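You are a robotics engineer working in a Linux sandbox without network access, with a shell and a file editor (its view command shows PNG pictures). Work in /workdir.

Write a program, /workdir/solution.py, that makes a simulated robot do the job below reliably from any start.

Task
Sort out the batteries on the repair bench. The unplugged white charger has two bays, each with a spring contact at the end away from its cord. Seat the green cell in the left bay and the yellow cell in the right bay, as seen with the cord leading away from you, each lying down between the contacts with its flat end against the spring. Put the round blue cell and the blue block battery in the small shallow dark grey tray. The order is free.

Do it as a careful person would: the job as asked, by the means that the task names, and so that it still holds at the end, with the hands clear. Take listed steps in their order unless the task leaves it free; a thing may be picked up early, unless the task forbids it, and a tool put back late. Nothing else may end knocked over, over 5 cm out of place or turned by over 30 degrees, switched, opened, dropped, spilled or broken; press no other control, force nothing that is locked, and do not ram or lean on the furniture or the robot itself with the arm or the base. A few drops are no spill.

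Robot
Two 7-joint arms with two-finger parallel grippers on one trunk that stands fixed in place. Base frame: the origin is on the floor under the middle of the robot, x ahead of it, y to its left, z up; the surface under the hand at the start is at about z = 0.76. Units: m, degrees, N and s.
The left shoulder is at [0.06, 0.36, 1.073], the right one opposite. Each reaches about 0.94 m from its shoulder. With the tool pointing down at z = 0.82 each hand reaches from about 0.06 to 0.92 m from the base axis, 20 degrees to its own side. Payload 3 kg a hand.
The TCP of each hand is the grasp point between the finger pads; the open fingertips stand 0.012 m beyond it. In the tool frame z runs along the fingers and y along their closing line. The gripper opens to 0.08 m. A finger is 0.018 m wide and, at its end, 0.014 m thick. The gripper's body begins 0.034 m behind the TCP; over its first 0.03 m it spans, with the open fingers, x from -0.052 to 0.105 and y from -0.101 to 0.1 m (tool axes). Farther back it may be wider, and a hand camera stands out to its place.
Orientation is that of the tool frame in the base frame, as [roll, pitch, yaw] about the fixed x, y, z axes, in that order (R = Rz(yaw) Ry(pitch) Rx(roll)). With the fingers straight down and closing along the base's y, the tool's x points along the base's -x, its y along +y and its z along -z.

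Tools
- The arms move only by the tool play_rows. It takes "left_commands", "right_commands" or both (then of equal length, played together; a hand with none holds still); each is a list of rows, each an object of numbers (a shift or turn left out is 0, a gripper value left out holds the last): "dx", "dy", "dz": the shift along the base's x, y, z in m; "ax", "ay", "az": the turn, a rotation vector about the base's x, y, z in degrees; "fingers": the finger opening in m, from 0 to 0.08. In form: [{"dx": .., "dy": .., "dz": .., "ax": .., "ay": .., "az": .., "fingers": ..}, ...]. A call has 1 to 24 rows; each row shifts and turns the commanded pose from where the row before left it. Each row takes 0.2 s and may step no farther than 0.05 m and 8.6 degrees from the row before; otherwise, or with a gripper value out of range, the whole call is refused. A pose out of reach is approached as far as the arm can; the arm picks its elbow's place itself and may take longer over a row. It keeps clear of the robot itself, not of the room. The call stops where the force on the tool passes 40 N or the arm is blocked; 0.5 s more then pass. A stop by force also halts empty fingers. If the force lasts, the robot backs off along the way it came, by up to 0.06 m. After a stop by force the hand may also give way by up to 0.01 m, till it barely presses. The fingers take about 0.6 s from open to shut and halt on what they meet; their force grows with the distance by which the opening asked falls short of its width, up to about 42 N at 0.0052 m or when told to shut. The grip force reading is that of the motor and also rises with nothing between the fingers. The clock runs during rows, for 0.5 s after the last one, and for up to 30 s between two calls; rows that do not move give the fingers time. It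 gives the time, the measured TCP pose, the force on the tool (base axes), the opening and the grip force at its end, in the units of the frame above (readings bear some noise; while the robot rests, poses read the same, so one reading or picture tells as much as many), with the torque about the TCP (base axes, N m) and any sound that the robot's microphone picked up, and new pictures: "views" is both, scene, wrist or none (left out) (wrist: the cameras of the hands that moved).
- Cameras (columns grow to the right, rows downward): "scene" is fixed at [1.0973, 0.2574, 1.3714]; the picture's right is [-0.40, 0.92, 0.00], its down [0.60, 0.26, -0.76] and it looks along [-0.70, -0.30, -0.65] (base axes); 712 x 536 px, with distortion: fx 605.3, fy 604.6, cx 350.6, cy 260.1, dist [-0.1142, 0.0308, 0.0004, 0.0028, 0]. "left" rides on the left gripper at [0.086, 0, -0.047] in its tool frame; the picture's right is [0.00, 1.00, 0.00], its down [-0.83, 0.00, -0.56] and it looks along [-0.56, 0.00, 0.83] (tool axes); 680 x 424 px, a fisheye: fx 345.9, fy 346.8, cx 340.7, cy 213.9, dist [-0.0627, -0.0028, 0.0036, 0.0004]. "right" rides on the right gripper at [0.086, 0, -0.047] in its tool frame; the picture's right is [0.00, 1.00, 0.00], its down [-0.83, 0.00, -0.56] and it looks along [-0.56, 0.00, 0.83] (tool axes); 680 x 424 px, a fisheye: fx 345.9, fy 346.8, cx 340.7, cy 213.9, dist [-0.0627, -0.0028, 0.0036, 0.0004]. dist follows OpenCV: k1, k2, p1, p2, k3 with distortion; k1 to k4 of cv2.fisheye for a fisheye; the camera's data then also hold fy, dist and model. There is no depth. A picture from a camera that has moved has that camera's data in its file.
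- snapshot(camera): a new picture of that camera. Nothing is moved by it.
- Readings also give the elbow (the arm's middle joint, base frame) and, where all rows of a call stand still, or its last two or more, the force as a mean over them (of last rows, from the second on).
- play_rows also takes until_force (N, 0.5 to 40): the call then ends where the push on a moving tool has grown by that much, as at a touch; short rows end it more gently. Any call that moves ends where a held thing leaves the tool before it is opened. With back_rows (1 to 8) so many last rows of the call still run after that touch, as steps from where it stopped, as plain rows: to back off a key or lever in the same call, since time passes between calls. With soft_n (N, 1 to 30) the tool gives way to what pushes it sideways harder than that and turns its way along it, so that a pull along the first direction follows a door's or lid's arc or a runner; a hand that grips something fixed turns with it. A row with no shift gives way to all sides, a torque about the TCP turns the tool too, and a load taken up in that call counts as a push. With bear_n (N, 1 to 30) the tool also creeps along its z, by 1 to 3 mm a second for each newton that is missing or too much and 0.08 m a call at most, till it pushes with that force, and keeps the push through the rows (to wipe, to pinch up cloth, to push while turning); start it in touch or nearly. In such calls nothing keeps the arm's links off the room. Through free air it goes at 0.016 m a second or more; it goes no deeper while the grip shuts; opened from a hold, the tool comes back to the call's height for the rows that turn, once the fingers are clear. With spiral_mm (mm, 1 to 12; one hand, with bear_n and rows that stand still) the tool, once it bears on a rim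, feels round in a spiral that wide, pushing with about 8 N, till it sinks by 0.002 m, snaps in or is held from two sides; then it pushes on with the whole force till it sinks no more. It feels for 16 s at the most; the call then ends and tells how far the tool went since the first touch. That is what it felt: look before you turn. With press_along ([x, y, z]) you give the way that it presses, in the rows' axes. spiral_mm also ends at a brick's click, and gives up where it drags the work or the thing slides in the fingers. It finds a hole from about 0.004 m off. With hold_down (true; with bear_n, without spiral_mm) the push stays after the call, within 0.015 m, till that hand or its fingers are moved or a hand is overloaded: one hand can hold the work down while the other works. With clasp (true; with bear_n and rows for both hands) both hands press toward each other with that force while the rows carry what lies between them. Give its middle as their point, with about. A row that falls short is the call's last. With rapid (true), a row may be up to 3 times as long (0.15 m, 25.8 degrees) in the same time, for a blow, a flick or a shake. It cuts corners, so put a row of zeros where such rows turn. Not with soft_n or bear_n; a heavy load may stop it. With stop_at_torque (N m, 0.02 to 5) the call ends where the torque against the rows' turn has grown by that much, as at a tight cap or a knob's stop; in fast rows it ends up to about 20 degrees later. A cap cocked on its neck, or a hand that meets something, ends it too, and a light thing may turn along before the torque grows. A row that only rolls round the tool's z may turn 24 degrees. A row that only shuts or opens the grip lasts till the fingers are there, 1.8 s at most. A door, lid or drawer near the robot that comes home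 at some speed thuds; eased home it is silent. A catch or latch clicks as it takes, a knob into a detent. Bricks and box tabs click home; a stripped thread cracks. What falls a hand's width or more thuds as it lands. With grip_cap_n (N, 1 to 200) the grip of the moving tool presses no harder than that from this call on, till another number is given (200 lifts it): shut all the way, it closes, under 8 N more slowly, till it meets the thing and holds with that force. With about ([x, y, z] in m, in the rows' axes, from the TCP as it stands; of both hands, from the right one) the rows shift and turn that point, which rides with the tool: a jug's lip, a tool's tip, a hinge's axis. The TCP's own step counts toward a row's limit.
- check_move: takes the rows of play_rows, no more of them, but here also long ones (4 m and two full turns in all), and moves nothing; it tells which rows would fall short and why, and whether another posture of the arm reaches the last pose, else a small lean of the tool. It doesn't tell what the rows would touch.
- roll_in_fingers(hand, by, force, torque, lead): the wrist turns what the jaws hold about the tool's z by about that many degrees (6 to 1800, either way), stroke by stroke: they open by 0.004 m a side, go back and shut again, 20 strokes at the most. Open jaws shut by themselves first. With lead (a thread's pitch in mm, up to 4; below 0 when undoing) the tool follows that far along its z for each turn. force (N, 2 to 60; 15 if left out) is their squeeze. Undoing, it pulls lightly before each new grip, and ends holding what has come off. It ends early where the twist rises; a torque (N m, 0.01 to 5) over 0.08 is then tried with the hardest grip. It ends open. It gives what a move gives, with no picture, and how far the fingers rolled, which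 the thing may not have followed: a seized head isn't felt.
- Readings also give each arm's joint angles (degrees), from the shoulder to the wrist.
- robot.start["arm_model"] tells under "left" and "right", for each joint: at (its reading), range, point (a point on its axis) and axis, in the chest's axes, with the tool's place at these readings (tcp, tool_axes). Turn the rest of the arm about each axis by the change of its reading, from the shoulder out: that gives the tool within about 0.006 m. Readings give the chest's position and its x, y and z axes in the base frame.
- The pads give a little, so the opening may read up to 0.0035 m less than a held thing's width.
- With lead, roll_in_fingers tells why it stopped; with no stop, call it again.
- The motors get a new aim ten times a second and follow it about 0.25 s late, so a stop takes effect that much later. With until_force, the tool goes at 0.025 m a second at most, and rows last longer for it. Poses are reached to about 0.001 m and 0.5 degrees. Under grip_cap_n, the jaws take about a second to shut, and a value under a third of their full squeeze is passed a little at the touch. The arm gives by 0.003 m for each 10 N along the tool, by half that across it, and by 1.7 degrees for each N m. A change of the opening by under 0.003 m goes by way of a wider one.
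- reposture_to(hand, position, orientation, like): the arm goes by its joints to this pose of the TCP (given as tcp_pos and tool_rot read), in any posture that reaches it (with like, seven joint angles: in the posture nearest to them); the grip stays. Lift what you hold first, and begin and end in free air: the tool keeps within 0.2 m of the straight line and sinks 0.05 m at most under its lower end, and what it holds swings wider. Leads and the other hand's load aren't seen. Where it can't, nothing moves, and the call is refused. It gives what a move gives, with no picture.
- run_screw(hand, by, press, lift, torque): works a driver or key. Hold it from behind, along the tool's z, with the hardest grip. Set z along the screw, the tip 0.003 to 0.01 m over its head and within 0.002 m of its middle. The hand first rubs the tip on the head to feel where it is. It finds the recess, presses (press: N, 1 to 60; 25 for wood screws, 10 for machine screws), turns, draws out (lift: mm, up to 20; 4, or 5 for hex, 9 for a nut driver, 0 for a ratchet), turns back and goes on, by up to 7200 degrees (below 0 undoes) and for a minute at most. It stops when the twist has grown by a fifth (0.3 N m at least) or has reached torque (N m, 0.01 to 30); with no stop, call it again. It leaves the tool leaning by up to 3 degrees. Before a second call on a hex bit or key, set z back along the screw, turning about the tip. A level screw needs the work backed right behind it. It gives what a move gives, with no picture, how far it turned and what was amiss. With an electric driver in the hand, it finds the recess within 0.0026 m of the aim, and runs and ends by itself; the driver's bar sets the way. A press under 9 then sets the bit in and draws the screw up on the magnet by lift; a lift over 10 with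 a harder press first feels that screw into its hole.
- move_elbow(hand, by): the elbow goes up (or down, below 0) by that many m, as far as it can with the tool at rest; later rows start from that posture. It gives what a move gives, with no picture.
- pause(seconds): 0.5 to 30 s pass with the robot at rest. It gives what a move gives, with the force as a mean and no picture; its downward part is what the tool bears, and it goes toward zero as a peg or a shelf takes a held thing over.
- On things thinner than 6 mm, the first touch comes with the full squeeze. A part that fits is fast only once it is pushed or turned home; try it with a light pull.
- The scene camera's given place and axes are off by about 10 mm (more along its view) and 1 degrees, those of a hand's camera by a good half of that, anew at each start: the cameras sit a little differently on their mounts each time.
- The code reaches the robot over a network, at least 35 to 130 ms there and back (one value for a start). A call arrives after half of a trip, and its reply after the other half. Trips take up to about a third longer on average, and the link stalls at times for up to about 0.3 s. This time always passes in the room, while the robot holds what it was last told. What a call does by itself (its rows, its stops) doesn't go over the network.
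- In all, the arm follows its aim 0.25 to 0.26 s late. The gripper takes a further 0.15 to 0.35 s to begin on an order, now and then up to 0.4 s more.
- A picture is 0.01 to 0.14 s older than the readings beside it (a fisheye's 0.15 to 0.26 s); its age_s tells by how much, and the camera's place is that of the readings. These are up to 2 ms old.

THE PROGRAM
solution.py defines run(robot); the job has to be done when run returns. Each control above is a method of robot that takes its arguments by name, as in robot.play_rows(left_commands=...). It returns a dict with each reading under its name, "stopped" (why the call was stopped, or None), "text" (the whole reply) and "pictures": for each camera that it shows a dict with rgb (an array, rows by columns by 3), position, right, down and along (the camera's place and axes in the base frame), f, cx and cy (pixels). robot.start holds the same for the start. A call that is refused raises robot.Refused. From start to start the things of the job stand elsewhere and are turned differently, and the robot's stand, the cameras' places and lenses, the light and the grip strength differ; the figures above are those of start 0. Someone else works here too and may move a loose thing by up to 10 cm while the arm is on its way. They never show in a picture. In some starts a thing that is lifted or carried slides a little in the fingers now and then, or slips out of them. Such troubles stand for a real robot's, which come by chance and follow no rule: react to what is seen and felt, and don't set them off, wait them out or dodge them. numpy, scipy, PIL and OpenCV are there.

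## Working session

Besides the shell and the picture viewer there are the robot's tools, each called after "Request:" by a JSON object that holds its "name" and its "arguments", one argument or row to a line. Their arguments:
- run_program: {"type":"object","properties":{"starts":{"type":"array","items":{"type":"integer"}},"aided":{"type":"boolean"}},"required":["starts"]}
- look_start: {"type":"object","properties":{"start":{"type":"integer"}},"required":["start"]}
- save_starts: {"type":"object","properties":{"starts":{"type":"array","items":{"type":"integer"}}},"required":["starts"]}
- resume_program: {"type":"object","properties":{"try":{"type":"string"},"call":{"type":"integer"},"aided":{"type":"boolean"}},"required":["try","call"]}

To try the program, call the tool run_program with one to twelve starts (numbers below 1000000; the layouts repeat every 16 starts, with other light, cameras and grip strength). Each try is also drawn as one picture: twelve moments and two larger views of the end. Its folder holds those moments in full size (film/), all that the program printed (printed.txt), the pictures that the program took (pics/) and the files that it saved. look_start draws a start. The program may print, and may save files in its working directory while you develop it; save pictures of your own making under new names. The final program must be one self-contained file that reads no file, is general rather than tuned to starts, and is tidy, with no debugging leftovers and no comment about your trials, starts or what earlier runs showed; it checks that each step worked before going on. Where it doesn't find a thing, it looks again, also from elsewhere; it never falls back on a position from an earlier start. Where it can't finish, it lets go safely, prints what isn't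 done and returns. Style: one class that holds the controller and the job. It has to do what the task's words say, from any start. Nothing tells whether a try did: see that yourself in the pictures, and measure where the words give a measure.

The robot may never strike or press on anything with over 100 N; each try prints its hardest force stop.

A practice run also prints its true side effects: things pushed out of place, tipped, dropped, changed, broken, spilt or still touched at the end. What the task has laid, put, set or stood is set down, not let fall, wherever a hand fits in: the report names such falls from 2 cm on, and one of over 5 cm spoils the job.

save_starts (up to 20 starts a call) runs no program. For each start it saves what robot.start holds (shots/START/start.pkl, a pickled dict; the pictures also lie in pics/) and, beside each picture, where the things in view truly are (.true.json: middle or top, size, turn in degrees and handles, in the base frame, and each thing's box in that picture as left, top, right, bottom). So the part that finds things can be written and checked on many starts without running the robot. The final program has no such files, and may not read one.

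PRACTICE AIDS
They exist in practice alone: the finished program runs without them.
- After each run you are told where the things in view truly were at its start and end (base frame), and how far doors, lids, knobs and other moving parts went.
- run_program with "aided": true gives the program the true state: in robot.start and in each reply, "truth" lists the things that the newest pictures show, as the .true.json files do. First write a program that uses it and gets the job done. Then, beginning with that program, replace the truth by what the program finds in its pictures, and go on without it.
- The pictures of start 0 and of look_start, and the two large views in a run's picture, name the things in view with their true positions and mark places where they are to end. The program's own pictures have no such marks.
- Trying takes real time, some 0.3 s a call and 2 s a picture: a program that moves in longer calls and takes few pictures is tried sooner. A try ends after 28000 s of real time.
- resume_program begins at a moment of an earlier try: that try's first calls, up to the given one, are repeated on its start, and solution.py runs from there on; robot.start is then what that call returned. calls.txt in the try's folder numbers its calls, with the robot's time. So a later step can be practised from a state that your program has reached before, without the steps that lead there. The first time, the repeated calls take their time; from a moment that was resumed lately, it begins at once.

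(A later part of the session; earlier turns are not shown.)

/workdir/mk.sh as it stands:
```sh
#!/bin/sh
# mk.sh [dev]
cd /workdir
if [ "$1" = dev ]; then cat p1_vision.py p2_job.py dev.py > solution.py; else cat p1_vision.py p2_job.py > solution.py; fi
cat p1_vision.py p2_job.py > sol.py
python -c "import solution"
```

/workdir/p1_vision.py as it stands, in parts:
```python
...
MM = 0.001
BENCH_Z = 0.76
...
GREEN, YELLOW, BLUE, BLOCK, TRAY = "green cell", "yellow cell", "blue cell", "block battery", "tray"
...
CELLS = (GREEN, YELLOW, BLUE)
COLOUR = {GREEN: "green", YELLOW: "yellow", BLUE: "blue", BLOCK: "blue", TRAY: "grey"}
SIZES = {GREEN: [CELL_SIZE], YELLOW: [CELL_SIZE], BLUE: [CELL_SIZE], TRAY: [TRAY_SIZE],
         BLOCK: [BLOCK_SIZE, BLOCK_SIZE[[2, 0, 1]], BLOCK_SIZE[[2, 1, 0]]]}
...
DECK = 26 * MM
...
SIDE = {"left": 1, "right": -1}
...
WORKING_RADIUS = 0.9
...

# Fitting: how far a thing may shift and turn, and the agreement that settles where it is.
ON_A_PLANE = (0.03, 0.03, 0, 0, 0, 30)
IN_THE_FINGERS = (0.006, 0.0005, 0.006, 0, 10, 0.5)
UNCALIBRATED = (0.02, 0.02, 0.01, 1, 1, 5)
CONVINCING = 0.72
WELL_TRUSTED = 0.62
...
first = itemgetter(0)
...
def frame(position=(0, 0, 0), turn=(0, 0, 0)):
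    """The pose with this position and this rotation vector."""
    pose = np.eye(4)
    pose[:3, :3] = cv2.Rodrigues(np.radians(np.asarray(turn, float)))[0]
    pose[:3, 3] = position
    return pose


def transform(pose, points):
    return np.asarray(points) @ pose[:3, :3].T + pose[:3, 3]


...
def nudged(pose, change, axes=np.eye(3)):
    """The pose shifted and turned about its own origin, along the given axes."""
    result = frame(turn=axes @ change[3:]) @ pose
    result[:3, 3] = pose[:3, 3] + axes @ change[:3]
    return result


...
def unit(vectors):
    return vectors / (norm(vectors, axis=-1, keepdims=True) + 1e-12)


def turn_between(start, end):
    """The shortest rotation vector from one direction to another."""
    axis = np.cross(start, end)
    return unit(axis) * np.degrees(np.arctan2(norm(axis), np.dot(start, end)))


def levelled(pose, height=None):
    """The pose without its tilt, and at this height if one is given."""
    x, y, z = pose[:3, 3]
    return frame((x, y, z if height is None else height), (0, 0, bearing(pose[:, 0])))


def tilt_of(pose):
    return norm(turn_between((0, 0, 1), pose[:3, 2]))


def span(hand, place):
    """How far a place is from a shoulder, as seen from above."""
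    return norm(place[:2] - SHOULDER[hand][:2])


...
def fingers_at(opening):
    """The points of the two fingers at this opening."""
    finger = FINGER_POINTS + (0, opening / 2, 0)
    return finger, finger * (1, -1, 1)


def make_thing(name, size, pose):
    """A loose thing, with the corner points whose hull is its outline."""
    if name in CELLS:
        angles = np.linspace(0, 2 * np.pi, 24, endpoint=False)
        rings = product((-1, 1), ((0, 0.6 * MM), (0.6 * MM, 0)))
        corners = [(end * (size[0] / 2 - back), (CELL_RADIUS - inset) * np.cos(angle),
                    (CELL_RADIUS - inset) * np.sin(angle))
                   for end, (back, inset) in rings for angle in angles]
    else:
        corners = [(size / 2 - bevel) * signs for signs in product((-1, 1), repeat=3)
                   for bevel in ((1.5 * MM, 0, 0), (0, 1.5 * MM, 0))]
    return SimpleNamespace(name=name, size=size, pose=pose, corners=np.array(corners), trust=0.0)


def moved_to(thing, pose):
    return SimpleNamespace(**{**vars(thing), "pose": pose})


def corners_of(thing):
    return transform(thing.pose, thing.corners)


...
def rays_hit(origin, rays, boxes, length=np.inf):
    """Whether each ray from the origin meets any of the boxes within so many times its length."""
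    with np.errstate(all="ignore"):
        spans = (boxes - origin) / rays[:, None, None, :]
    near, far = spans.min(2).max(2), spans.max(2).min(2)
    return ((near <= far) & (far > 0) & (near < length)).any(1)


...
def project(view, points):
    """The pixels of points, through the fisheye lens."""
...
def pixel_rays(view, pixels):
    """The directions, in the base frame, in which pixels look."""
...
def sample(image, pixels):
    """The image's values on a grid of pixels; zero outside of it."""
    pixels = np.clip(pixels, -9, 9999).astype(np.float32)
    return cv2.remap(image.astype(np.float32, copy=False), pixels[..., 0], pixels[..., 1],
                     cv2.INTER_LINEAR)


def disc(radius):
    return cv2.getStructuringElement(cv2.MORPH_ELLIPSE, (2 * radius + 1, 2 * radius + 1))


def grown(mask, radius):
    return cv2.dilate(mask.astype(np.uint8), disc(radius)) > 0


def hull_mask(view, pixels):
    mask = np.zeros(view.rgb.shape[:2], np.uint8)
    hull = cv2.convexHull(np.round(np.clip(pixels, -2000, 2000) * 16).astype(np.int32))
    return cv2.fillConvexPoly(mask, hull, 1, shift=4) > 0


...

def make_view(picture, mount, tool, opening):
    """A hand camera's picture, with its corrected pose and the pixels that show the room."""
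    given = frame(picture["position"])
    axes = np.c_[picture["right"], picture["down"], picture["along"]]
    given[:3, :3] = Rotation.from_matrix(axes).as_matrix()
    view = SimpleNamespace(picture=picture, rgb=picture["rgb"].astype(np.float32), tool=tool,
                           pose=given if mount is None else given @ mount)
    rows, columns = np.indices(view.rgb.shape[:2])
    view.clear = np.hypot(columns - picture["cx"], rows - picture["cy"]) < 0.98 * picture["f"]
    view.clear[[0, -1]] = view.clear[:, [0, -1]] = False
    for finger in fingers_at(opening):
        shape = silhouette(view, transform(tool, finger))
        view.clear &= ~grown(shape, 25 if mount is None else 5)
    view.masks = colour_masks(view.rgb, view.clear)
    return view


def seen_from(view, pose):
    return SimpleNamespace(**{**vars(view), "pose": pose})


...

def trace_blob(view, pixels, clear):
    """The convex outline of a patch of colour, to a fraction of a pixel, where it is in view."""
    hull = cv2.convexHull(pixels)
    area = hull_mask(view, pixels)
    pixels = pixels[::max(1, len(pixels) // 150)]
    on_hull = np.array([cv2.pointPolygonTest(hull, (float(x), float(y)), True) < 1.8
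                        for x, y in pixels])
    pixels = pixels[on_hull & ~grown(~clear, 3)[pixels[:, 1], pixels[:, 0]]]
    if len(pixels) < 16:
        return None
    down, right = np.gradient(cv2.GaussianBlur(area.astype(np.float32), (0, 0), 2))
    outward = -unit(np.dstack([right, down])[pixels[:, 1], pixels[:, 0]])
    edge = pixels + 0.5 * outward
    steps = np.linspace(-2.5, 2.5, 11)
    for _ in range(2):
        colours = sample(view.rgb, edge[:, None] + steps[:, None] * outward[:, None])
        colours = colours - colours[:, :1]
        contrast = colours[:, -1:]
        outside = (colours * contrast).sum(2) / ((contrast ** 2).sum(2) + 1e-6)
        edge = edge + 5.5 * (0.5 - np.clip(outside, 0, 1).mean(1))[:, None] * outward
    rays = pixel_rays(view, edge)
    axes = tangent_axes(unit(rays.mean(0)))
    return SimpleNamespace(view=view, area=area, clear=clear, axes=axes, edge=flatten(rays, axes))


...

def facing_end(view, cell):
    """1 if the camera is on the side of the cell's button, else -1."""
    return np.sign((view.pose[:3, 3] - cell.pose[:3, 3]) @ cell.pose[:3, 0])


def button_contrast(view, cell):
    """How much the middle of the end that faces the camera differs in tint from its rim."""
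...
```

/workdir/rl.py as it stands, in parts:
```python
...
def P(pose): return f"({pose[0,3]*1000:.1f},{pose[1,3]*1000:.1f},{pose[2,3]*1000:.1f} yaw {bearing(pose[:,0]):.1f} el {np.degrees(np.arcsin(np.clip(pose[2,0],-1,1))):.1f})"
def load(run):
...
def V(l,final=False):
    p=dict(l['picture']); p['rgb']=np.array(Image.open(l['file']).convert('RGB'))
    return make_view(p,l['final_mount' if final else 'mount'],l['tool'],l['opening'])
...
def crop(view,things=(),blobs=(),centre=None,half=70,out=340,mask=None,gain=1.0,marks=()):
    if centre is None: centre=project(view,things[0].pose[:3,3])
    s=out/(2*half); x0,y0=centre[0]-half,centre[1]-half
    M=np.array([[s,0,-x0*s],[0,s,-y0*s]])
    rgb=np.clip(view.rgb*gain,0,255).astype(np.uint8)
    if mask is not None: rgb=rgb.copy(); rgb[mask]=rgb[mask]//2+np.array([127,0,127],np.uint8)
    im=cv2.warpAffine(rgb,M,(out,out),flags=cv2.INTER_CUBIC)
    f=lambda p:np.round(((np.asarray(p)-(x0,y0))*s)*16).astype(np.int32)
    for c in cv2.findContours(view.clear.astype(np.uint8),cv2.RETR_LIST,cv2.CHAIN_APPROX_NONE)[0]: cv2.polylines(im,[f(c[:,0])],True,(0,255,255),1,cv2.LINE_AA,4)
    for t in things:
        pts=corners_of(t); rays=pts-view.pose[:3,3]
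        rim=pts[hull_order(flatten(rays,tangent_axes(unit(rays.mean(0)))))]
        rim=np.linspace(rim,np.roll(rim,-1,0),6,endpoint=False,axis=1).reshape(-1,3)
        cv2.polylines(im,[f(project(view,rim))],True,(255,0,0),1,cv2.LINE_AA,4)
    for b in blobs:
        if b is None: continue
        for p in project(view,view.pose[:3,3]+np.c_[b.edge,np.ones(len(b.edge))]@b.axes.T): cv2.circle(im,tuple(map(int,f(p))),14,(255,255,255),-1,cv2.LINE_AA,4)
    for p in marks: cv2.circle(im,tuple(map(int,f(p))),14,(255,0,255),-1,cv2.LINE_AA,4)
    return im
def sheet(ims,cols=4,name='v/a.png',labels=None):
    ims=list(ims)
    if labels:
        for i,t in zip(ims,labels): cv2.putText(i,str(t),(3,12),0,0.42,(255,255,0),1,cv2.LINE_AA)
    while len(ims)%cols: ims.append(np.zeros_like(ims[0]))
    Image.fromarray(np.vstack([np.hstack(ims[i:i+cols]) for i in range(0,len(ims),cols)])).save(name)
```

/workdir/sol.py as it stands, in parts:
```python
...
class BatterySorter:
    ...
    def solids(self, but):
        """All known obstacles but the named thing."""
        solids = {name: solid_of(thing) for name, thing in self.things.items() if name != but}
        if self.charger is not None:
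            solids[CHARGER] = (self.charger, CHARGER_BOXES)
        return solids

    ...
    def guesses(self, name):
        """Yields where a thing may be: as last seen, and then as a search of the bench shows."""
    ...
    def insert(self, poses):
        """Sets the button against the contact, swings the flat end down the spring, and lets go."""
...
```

```bash
cd /workdir
python - <<'E'
s=open('p1_vision.py').read()
a=s.index('def hull_mask'); b=s.index('def make_view')
s=s[:a]+'''def rim_of(view, points, count):
    """So many points, evenly spaced in the picture, along the outline of a convex body."""
    rays = points - view.pose[:3, 3]
    rays = transform(frame(turn=turn_between(rays.mean(0), (0, 0, 1))), rays)
    flat = (rays[:, :2] / np.maximum(abs(rays[:, 2:]), MM)).astype(np.float32)
    order = cv2.convexHull(flat, returnPoints=False)[:, 0]
    rim = points[np.r_[order, order[0]]]
    run = np.r_[0, np.cumsum(norm(np.diff(project(view, rim), axis=0), axis=1))]
    spots = np.linspace(0, run[-1], count, endpoint=False)
    return np.column_stack([np.interp(spots, run, values) for values in rim.T])


def silhouette(view, points):
    """The pixels that the convex body with these points covers."""
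    corners = np.round(project(view, rim_of(view, points, 200))).astype(np.int32)
    return cv2.fillPoly(np.zeros(view.clear.shape, np.uint8), [corners], 1) > 0


def tints(rgb):
    """The logarithms of red and of blue over green."""
    logs = np.log(rgb + 4)
    return logs[..., ::2] - logs[..., 1:2]


def white_balanced(rgb, clear):
    """The picture without its colour cast, as judged by the bench's wood."""
    seen, wood = tints(rgb[clear][::7]), np.array(WOOD_AS_LIT)
    for width in (0.25, 0.12):
        near = norm(seen - wood, axis=1) < width
        if near.any():
            wood = np.median(seen[near], axis=0)
    return rgb * np.exp(np.insert(WOOD - wood, 1, 0)).astype(np.float32)


def colour_masks(rgb):
    red, blue = np.moveaxis(tints(cv2.GaussianBlur(rgb, (0, 0), 0.8)), -1, 0)
    return {"wood": (abs(red - WOOD[0]) < 0.16) & (abs(blue - WOOD[1]) < 0.23),
            "green": (red < -0.15) & (blue < -0.08),
            "yellow": (blue < -0.64) & (abs(red - 0.21) < 0.22),
            "blue": (blue > 0.21) & (red < -0.1),
            "grey": (abs(blue - 0.04) < 0.19) & (abs(red + 0.02) < 0.15)}


'''+s[b:]
a=s.index('def make_view'); b=s.index('def seen_from')
s=s[:a]+'''def make_view(picture, mount, tool, opening):
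    """A hand camera's picture, with its corrected pose and the pixels that show the room."""
    given = frame(picture["position"])
    axes = np.c_[picture["right"], picture["down"], picture["along"]]
    given[:3, :3] = Rotation.from_matrix(axes).as_matrix()
    view = SimpleNamespace(picture=picture, pose=given if mount is None else given @ mount)
    rows, columns = np.indices(picture["rgb"].shape[:2])
    view.clear = np.hypot(columns - picture["cx"], rows - picture["cy"]) < 0.98 * picture["f"]
    for finger in fingers_at(opening):
        view.clear &= ~grown(silhouette(view, transform(tool, finger)), 20 if mount is None else 2)
    view.rgb = white_balanced(picture["rgb"].astype(np.float32), view.clear)
    view.masks = colour_masks(view.rgb)
    return view


'''+s[b:]
a=s.index('def trace_blob'); b=s.index('def facing_end')
s=s[:a]+'''def in_sight(view, points, solids):
    """Which points the picture shows, hidden neither by the hand nor by any of the solids."""
    seen = sample(view.clear, project(view, points)[None])[0] > 0.99
    for pose, boxes in solids.values():
        eye = transform(inv(pose), view.pose[:3, 3])
        local = transform(inv(pose), points)
        standing = boxes[:, 1, 2] > local[:, 2].min() + 2.5 * MM
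        seen &= ~rays_hit(eye, local - eye, boxes[standing], 1)
    return seen


def outline(view, thing, solids, reach):
    """A thing's visible outline, with the edges that lie within reach pixels across it."""
    points = rim_of(view, corners_of(thing), OUTLINE_POINTS)
    pixels = project(view, points)
    along = unit(np.roll(pixels, -1, 0) - np.roll(pixels, 1, 0))
    normals = along[:, ::-1] * (1, -1)
    normals *= np.sign((normals * (pixels - pixels.mean(0))).sum())
    steps = np.arange(-reach - 2, reach + 2.1, EDGE_STEP)
    line = pixels[:, None] + steps[:, None] * normals[:, None]
    colours = np.mean([sample(view.rgb, line + k * along[:, None]) for k in (-1.2, 0, 1.2)], axis=0)
    colours = cv2.GaussianBlur(colours, (7, 1), 1.2)
    inner, outer = colours[:, :-8], colours[:, 8:]
    slope = norm(colours[:, 5:-3] - colours[:, 3:-5], axis=2)
    peaks = (slope > np.roll(slope, 1, 1)) & (slope >= np.roll(slope, -1, 1))
    peaks &= sample(view.clear, line[:, 4:-4]) > 0.99
    sharpness = np.clip(slope / (colours[:, 4:-4].mean(2) + 15) / 0.1 - 0.3, 0, 1)
    fading = np.clip((tints(inner) - tints(outer)) @ HUE[COLOUR[thing.name]] / 0.15, -0.4, 1)
    seen = in_sight(view, points, solids)
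    return SimpleNamespace(view=view, points=transform(inv(thing.pose), points[seen]),
                           pixels=pixels[seen], normals=normals[seen],
                           edges=(peaks * sharpness * (1 + fading) / 2)[seen])


def align(thing, rims, spread, axes, reach):
    """The thing, moved within about the spread so that its outlines lie on the strongest edges."""
    basis = np.diag(spread)[:, np.array(spread) > 0]

    def offsets(change):
        pose = nudged(thing.pose, change, axes)
        return np.concatenate([
            ((project(rim.view, transform(pose, rim.points)) - rim.pixels) * rim.normals).sum(1)
            for rim in rims])

    slopes = np.column_stack([offsets(change / 1000) * 1000 for change in basis.T])
    edges = np.pad(np.vstack([rim.edges for rim in rims]), ((0, 0), (40, 40)))
    count, freedoms = slopes.shape
    best, random = np.zeros(freedoms), np.random.default_rng(0)
    for radius in np.geomspace(reach / 4, 0.1, 9):
        shape = np.linalg.cholesky(inv(slopes.T @ slopes / (count * radius ** 2) + np.eye(freedoms)))
        tries = best + random.normal(size=(600, freedoms)) @ shape.T
        nearness = cv2.GaussianBlur(edges, (61, 1), max(0.8, radius / 2) / EDGE_STEP)
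        columns = tries @ slopes.T / EDGE_STEP + (edges.shape[1] - 1) / 2
        support = sample(nearness / (nearness.max() + 1e-9),
                         np.dstack(np.broadcast_arrays(columns, np.arange(count)))).mean(1)
        best = tries[np.argsort(0.005 * (tries ** 2).sum(1) - support)[:5]].mean(0)
    return moved_to(thing, nudged(thing.pose, basis @ best, axes))


def colour_share(view, thing, solids, scales):
    """How much of the outline, scaled about the middle, has the thing's colour; None if hidden."""
    middle = thing.pose[:3, 3]
    rim = rim_of(view, corners_of(thing), OUTLINE_POINTS)
    rim = rim[in_sight(view, rim, solids)]
    if len(rim) < OUTLINE_POINTS / 4:
        return None
    points = [middle + (rim - middle) * scale for scale in scales]
    return sample(view.masks[COLOUR[thing.name]], project(view, points)).mean()


def agreement(view, thing, solids):
    """From 0 to 1: how well the picture's edges and colours bear out a thing in this pose."""
    inside = colour_share(view, thing, solids, (0.5, 0.7, 0.85))
    if inside is None:
        return 0.0
    outside = colour_share(view, thing, solids, (1.35,))
    edges = outline(view, thing, solids, 1.5).edges.max(1)
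    return min(np.minimum(2 * edges, 1).mean(), 0.4 + 1.5 * inside) - max(0, outside - 0.15)


def track(thing, views, solids, spread, axes=np.eye(3), reach=16):
    """Fits a thing to pictures, from where it is believed to be. Gives the worst agreement too."""
    for pixels in (reach, 5):
        rims = [outline(view, thing, solids, pixels) for view in views]
        if min(len(rim.points) for rim in rims) < OUTLINE_POINTS / 4:
            return 0.0, thing
        thing = align(thing, rims, spread, axes, pixels)
    return min(agreement(view, thing, solids) for view in views), thing


def patches(view, colour):
    """The convex outlines of the solid patches of a colour."""
    mask = (view.masks[colour] & view.clear).astype(np.uint8)
    mask = cv2.morphologyEx(mask, cv2.MORPH_CLOSE, disc(2))
    mask = cv2.morphologyEx(mask, cv2.MORPH_OPEN, disc(4 if colour == "grey" else 1))
    smallest = 900 if colour == "grey" else 90
    for contour in cv2.findContours(mask, cv2.RETR_EXTERNAL, cv2.CHAIN_APPROX_SIMPLE)[0]:
        hull = cv2.convexHull(contour).astype(np.float32)
        if cv2.contourArea(contour) > max(smallest, cv2.contourArea(hull) / 3):
            yield hull


def explanations(view, colour, patch):
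    """Level things, on the bench or as high as the charger, with how well they cover a patch."""
    moments = cv2.moments(patch)
    eye = view.pose[:3, 3]
    ray = pixel_rays(view, np.array([[moments["m10"], moments["m01"]]]) / moments["m00"])[0]
    shapes = [(name, size) for name in SIZES if COLOUR[name] == colour for size in SIZES[name]]
    for (name, size), support in product(shapes, (0,) if colour == "grey" else (0, DECK + 4 * MM)):
        place = eye + ray * (BENCH_Z + support + size[2] / 2 - eye[2]) / min(ray[2], -0.01)
        if ray[2] > -0.35 or min(span(hand, place) for hand in SIDE) > WORKING_RADIUS:
            continue
        thing, options = make_thing(name, size, np.eye(4)), []
        for yaw in range(0, 180, 12):
            guess = moved_to(thing, frame(place, (0, 0, yaw)))
            shape = cv2.convexHull(project(view, corners_of(guess)).astype(np.float32))
            common = cv2.intersectConvexConvex(shape, patch)[0]
            options.append((common / (cv2.contourArea(shape) + moments["m00"] - common), guess))
        yield from (option for k, option in enumerate(options)
                    if option[0] >= max(0.35, options[k - 1][0], options[k + 1 - len(options)][0]))


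def sightings(view):
    """The things that a picture seems to show, the most trusted first."""
    found = []
    for colour, patch in ((colour, patch) for colour in HUE for patch in patches(view, colour)):
        fits = []
        for cover, guess in sorted(explanations(view, colour, patch), key=first)[-3:]:
            sight = guess.pose[:3, 3] - view.pose[:3, 3]
            spread = (0.008, 0.008, 0.02 * norm(sight), 0, 0, 12)
            score, thing = track(guess, [view], {}, spread, reach=int(np.clip(3 / norm(sight), 8, 28)))
            thing.trust = score - norm(sight)
            sight = thing.pose[:3, 3] - view.pose[:3, 3]
            thing.pose[:3, 3] += sight * (guess.pose[2, 3] - thing.pose[2, 3]) / sight[2]
            if score > 0.6:
                fits.append((score + cover / 3, thing))
        if fits:
            found.append(max(fits, key=first)[1])
    return sorted(found, key=lambda thing: -thing.trust)


def is_missing(view, thing, solids):
    """Whether a picture shows a thing's place from close by, without the thing."""
    if norm(thing.pose[:3, 3] - view.pose[:3, 3]) > 0.3:
        return False
    if in_sight(view, rim_of(view, corners_of(thing), OUTLINE_POINTS), solids).mean() < 0.6:
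        return False
    return colour_share(view, thing, solids, (0.3, 0.6, 0.9)) < 0.1


def triangulate(guesses, views, solids):
    """The thing in the pose that all the pictures bear out, or None."""
    is_cell = guesses[0].name in CELLS
    spread = (0.008, 0.008, 0.008, 0 if is_cell else 8, 8, 10)
    score, thing = max((track(guess, views, solids, spread, guess.pose[:3, :3], 24)
                        for guess in guesses), key=first)
    rest = BENCH_Z + thing.size[2] / 2
    if score < CONVINCING or thing.pose[2, 3] < rest - 4 * MM:
        return None
    if thing.pose[2, 3] < rest + 2 * MM and tilt_of(thing.pose) < 8:
        thing = moved_to(thing, levelled(thing.pose, rest))
        thing = track(thing, views, solids, ON_A_PLANE, reach=5)[1]
    elif is_cell:
        pitch = -np.degrees(np.arcsin(thing.pose[2, 0]))
        thing.pose = levelled(thing.pose) @ frame(turn=(0, pitch, 0))
    thing.trust = score
    return thing


'''+s[b:]
s=s.replace("ON_A_PLANE = (0.03, 0.03, 0, 0, 0, 30)","ON_A_PLANE = (0.005, 0.005, 0, 0, 0, 8)")
s=s.replace("IN_THE_FINGERS = (0.006, 0.0005, 0.006, 0, 10, 0.5)","IN_THE_FINGERS = (0.003, 0.0005, 0.003, 0, 4, 0.5)")
s=s.replace("CONVINCING = 0.72","""OUTLINE_POINTS = 120
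EDGE_STEP = 0.5
CONVINCING = 0.68""")
s=s.replace("# Fitting: how far","""# Tints: that of the wood under the lamps and in white light, and what sets each colour off.
WOOD_AS_LIT, WOOD = (0.28, -0.58), np.array([0.21, -0.38])
HUE = {"green": (-1, 0), "yellow": (0, -1), "blue": (-1, 1), "grey": (-1, 1)}

# Fitting: how far""")
s=s.replace("angles = np.linspace(0, 2 * np.pi, 24, endpoint=False)","angles = np.linspace(0, 2 * np.pi, 36, endpoint=False)")
open('p1_vision.py','w').write(s)
E
./mk.sh; cat > t3.py <<'E'
from rl import *
import time
L=load(8); ims=[];lab=[]
T={BLUE:frame((.632,-.185,.7671),(0,0,201)),BLOCK:frame((.654,.119,.7828),(0,0,1)),GREEN:frame((.717,.187,.7671),(0,0,-39)),YELLOW:frame((.71,-.18,.7671)),TRAY:frame((.477,.128,.766),(0,0,-35))}
for i,n in ((7,TRAY),(9,BLUE),(32,BLUE),(108,BLOCK),(119,GREEN),(136,YELLOW)):
    vs=[V(L[i]),V(L[i+1])]
    t0=time.time(); S=[sightings(v) for v in vs]; t1=time.time()
    for s in S: print('    ',[(t.name[:6],round(t.trust,2),P(t.pose)) for t in s])
    g=[t for s in S for t in s if t.name==n]
    t=triangulate(g,vs,{}); print(n,t and (P(t.pose),round(t.trust,2)),round(t1-t0,2),round(time.time()-t1,2))
    sc,f=track(g[0],vs,{},(0.008,0.008,0.008,0 if n in CELLS else 8,8,10),g[0].pose[:3,:3],24); print('  free',round(sc,2),P(f.pose))
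    t=t or f
    for v in vs:
        r=outline(v,t,{},3); o=(r.edges.argmax(1)*.5-3); m=(r.pixels+r.normals*o[:,None])[r.edges.max(1)>.2]
        ims.append(crop(v,[t],half=75 if n in CELLS else 120,gain=1.4,marks=m)); lab.append(f"{i} {agreement(v,t,{}):.2f} {button_contrast(v,t):.2f}")
sheet(ims,labels=lab)
E
python t3.py
```

```text
     [('tray', np.float64(0.8), '(478.5,127.3,766.0 yaw 145.1 el 0.0)')]
     [('tray', np.float64(0.75), '(479.2,127.2,766.0 yaw 145.1 el 0.0)'), ('blue c', np.float64(0.73), '(666.1,112.8,767.1 yaw 166.9 el 0.0)'), ('green ', np.float64(0.68), '(716.4,187.2,767.1 yaw 140.3 el 0.0)'), ('yellow', np.float64(0.55), '(705.2,-174.3,767.1 yaw 2.4 el 0.0)'), ('tray', np.float64(0.46), '(764.3,-48.7,766.0 yaw 89.6 el 0.0)')]
tray None 0.34 0.08
  free 0.76 (478.0,127.8,758.6 yaw 145.2 el -1.4)Traceback (most recent call last):
  File "/workdir/t3.py", line 15, in <module>
    ims.append(crop(v,[t],half=75 if n in CELLS else 120,gain=1.4,marks=m)); lab.append(f"{i} {agreement(v,t,{}):.2f} {button_contrast(v,t):.2f}")
               ~~~~^^^^^^^^^^^^^^^^^^^^^^^^^^^^^^^^^^^^^^^^^^^^^^^^^^^^^^^
  File "/workdir/rl.py", line 40, in crop
    rim=pts[hull_order(flatten(rays,tangent_axes(unit(rays.mean(0)))))]
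            ^^^^^^^^^^
NameError: name 'hull_order' is not defined
```

View /workdir/v/a.png

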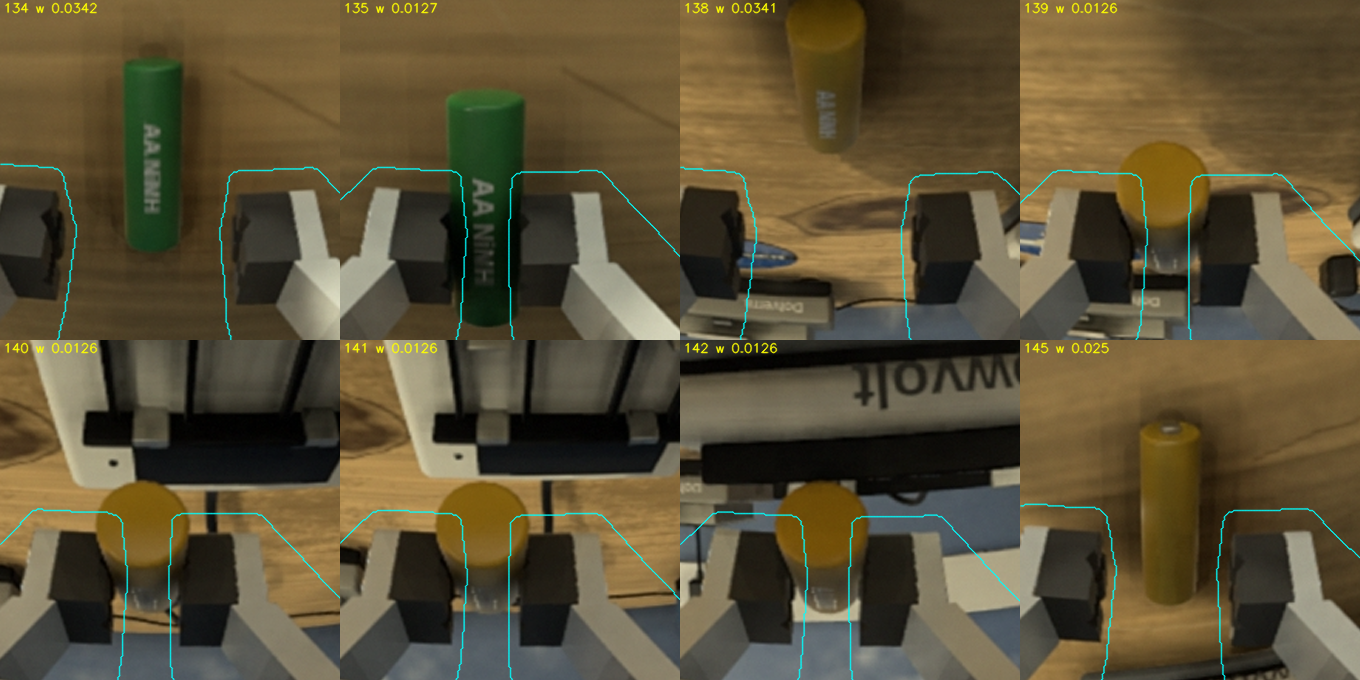

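```bash
cd /workdir && python - <<'E'
s=open('rl.py').read()
a=s.index("        pts=corners_of(t)"); b=s.index("        cv2.polylines(im,[f(project(view,rim))]")
s=s[:a]+"        rim=rim_of(view,corners_of(t),200)\n"+s[b:]
s+="\nnp.set_printoptions(legacy='1.25',suppress=True,linewidth=200)\n"
open('rl.py','w').write(s)
E
python t3.py
```

```text
     [('tray', 0.8, '(478.5,127.3,766.0 yaw 145.1 el 0.0)')]
     [('tray', 0.75, '(479.2,127.2,766.0 yaw 145.1 el 0.0)'), ('blue c', 0.73, '(666.1,112.8,767.1 yaw 166.9 el 0.0)'), ('green ', 0.68, '(716.4,187.2,767.1 yaw 140.3 el 0.0)'), ('yellow', 0.55, '(705.2,-174.3,767.1 yaw 2.4 el 0.0)'), ('tray', 0.46, '(764.3,-48.7,766.0 yaw 89.6 el 0.0)')]
tray None 0.31 0.08
  free 0.76 (478.0,127.8,758.6 yaw 145.2 el -1.4)
     [('yellow', 0.87, '(711.0,-180.1,767.1 yaw 0.0 el 0.0)')]
     [('blue c', 0.85, '(632.7,-185.0,767.1 yaw 21.2 el 0.0)'), ('yellow', 0.8, '(709.0,-180.4,767.1 yaw -0.1 el 0.0)')]
blue cell ('(633.7,-184.5,767.1 yaw 20.9 el 0.0)', 0.89) 0.33 0.17
  free 0.89 (632.2,-185.1,766.1 yaw 20.9 el 3.5)
     [('yellow', 0.87, '(710.6,-180.1,767.1 yaw 0.1 el 0.0)'), ('blue c', 0.85, '(632.9,-184.9,767.1 yaw 21.2 el 0.0)')]
     [('blue c', 0.85, '(632.6,-184.7,767.1 yaw 21.2 el 0.0)'), ('yellow', 0.8, '(708.9,-179.9,767.1 yaw 0.0 el 0.0)')]
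blue cell ('(633.6,-184.3,767.1 yaw 21.2 el 0.0)', 0.92) 0.21 0.11
  free 0.92 (633.7,-184.4,765.8 yaw 20.9 el -3.4)
     [('block ', 0.85, '(655.0,119.0,782.8 yaw 1.6 el 0.0)'), ('green ', 0.84, '(716.4,186.5,767.1 yaw 140.7 el 0.0)'), ('tray', 0.7, '(476.3,129.3,766.0 yaw 144.8 el 0.0)')]
     [('block ', 0.85, '(653.8,119.1,782.8 yaw 0.9 el 0.0)'), ('green ', 0.79, '(715.9,186.9,767.1 yaw 141.0 el 0.0)'), ('tray', 0.55, '(760.1,-71.5,766.0 yaw 89.6 el 0.0)'), ('yellow', 0.52, '(710.7,-171.4,767.1 yaw -0.3 el 0.0)'), ('green ', 0.36, '(841.7,178.6,797.1 yaw 94.8 el 0.0)')]
block battery ('(654.9,119.2,782.8 yaw 1.2 el 0.0)', 0.87) 0.5 0.17
  free 0.87 (653.8,119.2,780.4 yaw 1.1 el -4.5)
     [('green ', 0.85, '(717.0,187.0,767.1 yaw 141.0 el 0.0)'), ('block ', 0.8, '(655.4,119.1,782.8 yaw 0.7 el 0.0)')]
     [('green ', 0.85, '(717.2,187.2,767.1 yaw 140.6 el 0.0)'), ('block ', 0.61, '(657.6,106.2,768.8 yaw 98.5 el 0.0)')]
green cell ('(716.3,187.8,767.1 yaw 140.9 el 0.0)', 0.93) 0.3 0.11
  free 0.91 (717.9,186.4,766.0 yaw 140.7 el 3.4)
     [('blue c', 0.8, '(633.3,-184.7,767.1 yaw 20.2 el 0.0)'), ('yellow', 0.78, '(712.3,-180.2,767.1 yaw 0.0 el 0.0)'), ('blue c', 0.71, '(674.5,67.7,797.1 yaw 117.4 el 0.0)'), ('tray', 0.45, '(758.4,-61.9,766.0 yaw -0.1 el 0.0)')]
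     [('blue c', 0.87, '(632.3,-185.0,767.1 yaw 21.1 el 0.0)'), ('yellow', 0.74, '(711.1,-180.1,767.1 yaw -0.0 el 0.0)'), ('tray', 0.63, '(756.5,-45.7,766.0 yaw 89.8 el 0.0)'), ('blue c', 0.57, '(832.3,-237.2,797.1 yaw 90.5 el 0.0)')]
yellow cell ('(710.7,-180.1,767.1 yaw -0.1 el 0.0)', 0.85) 0.44 0.11
  free 0.82 (709.3,-180.1,768.5 yaw -0.2 el -5.6)
```

View /workdir/v/a.png

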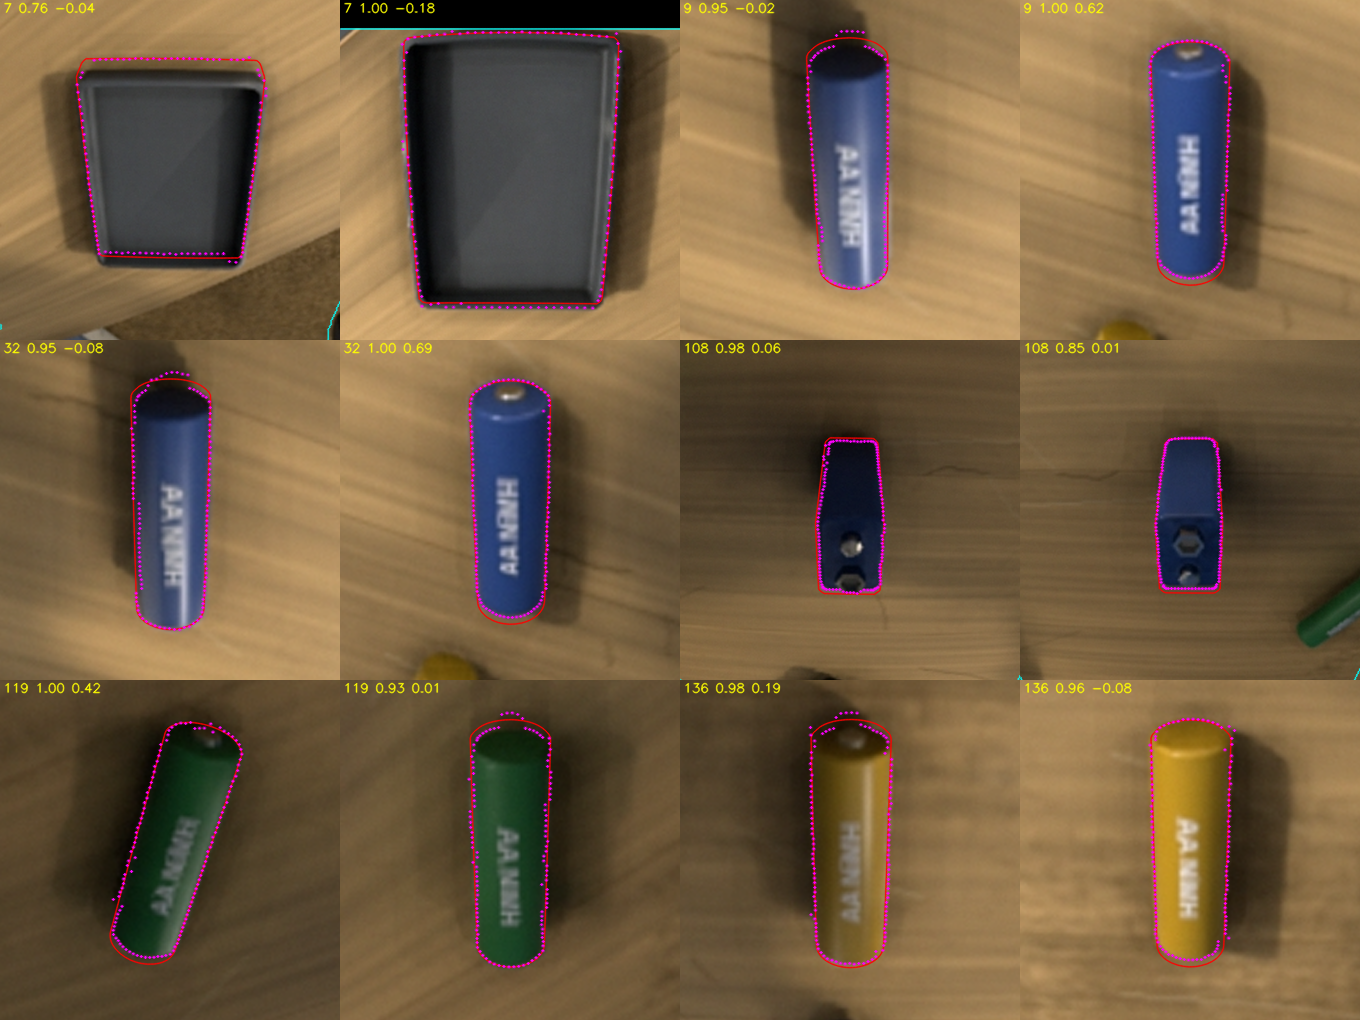

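```bash
cd /workdir && cat > t4.py <<'E'
from rl import *
L=load(8)
T={BLUE:frame((.632,-.185,.7671),(0,0,201)),BLOCK:frame((.654,.119,.7828),(0,0,1)),GREEN:frame((.717,.187,.7671),(0,0,-39)),YELLOW:frame((.71,-.18,.7671)),TRAY:frame((.477,.128,.766),(0,0,-35))}
def mk(n,d,pose):
    t=make_thing(n,SIZES[n][0],pose)
    if n in CELLS:
        Ln,r,b=d*MM; a=np.linspace(0,2*np.pi,36,endpoint=False)
        t.corners=np.array([(e*(Ln/2-bk),(r-i)*np.cos(x),(r-i)*np.sin(x)) for e in(-1,1) for bk,i in((0,b),(b,0)) for x in a])
    else:
        s=d[:3]*MM;b=d[3]*MM
        t.corners=np.array([(s/2-bv)*sg for sg in product((-1,1),repeat=3) for bv in (((b,0,0),(0,b,0)) if n==TRAY else ((b,b,0),(0,b,b),(b,0,b)))])
    return t
def dist(v,t,px):
    rim=project(v,rim_of(v,corners_of(t),400)).astype(np.float32)
    return np.array([-cv2.pointPolygonTest(rim,(float(x),float(y)),True) for x,y in px])
VV={}
for n,d0 in ((BLUE,(48,7,.6)),(GREEN,(48,7,.6)),(YELLOW,(48,7,.6)),(BLOCK,(26,17,45,1)),(TRAY,(100,70,12,1.5))):
    d=np.array(d0,float); pose=T[n]
    idx=[i for i in range(7,122) if L[i]['final_mount'] is not None and norm(np.array(L[i]['picture']['position'])-pose[:3,3])<(0.25 if n!=TRAY else .3)]
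    seen=[];vs=[]
    for i in idx:
        p=np.array(L[i]['picture']['position'])
        if any(norm(p-q)<0.02 for q in seen): continue
        v=V(L[i],True)
        if len(outline(v,mk(n,d,pose),{},3).points)>100: vs.append(v); seen.append(p)
    for it in range(3):
        obs=[]
        for v in vs:
            r=outline(v,mk(n,d,pose),{},3); e=r.edges*np.exp(-(np.arange(13)*.5-3)**2/18); o=(e.argmax(1)*.5-3); obs.append((r.pixels+r.normals*o[:,None])[e.max(1)>.4])
        f=lambda x: np.concatenate([dist(v,mk(n,d+x[4:]-10,nudged(pose,np.r_[(x[:3]-10)*MM,0,0,x[3]-10])),o) for v,o in zip(vs,obs)]+[(x-10)*.3])
        s=least_squares(f,np.full(4+len(d),10.),loss='soft_l1',f_scale=.5,diff_step=5e-3); x=s.x
        d=d+x[4:]-10; pose=nudged(pose,np.r_[(x[:3]-10)*MM,0,0,x[3]-10])
    print(n,len(vs),np.round(d,2),P(pose),'med',round(np.median(abs(s.fun)),2))
E
python t4.py
```

```text
blue cell 3 [48.29  7.08  1.2 ] (632.8,-184.9,766.8 yaw -159.0 el 0.0) med 0.03
green cell 5 [46.63  7.06 -0.01] (716.9,187.1,766.4 yaw -38.9 el 0.0) med 0.5
yellow cell 4 [46.58  7.2  -0.  ] (710.0,-180.3,766.4 yaw 0.0 el 0.0) med 0.06
block battery 7 [26.04 17.16 47.23  2.11] (654.8,119.0,781.7 yaw 0.7 el 0.0) med 0.53
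tray 4 [98.95 67.08 10.01  1.94] (477.8,128.1,765.9 yaw -34.9 el 0.0) med 0.46
```

```bash
cd /workdir && cat > t5.py <<'E'
from rl import *
exec(open('t4.py').read().split("def dist")[0].split("\n",1)[1])
ims=[];lab=[]
for n,d,i,h in ((BLUE,(48,7.1,.6),10,65),(YELLOW,(48,7.1,.6),137,65),(BLOCK,(26,17,45,1),109,65),(TRAY,(100,70,12,1.5),7,100)):
    v=V(L[i]); t=mk(n,np.array(d,float),T[n]); ims.append(crop(v,[t],half=h,out=450,gain=1.5))
for i in (146,122):
    v=V(L[i]); ims.append(crop(v,[],centre=project(v,transform(L[i]['tool']@L[i]['held'].pose,(0.022,0,0))),half=45,out=450,gain=1.8))
sheet(ims,3)
E
python t5.py
```

```text
(no output)
```

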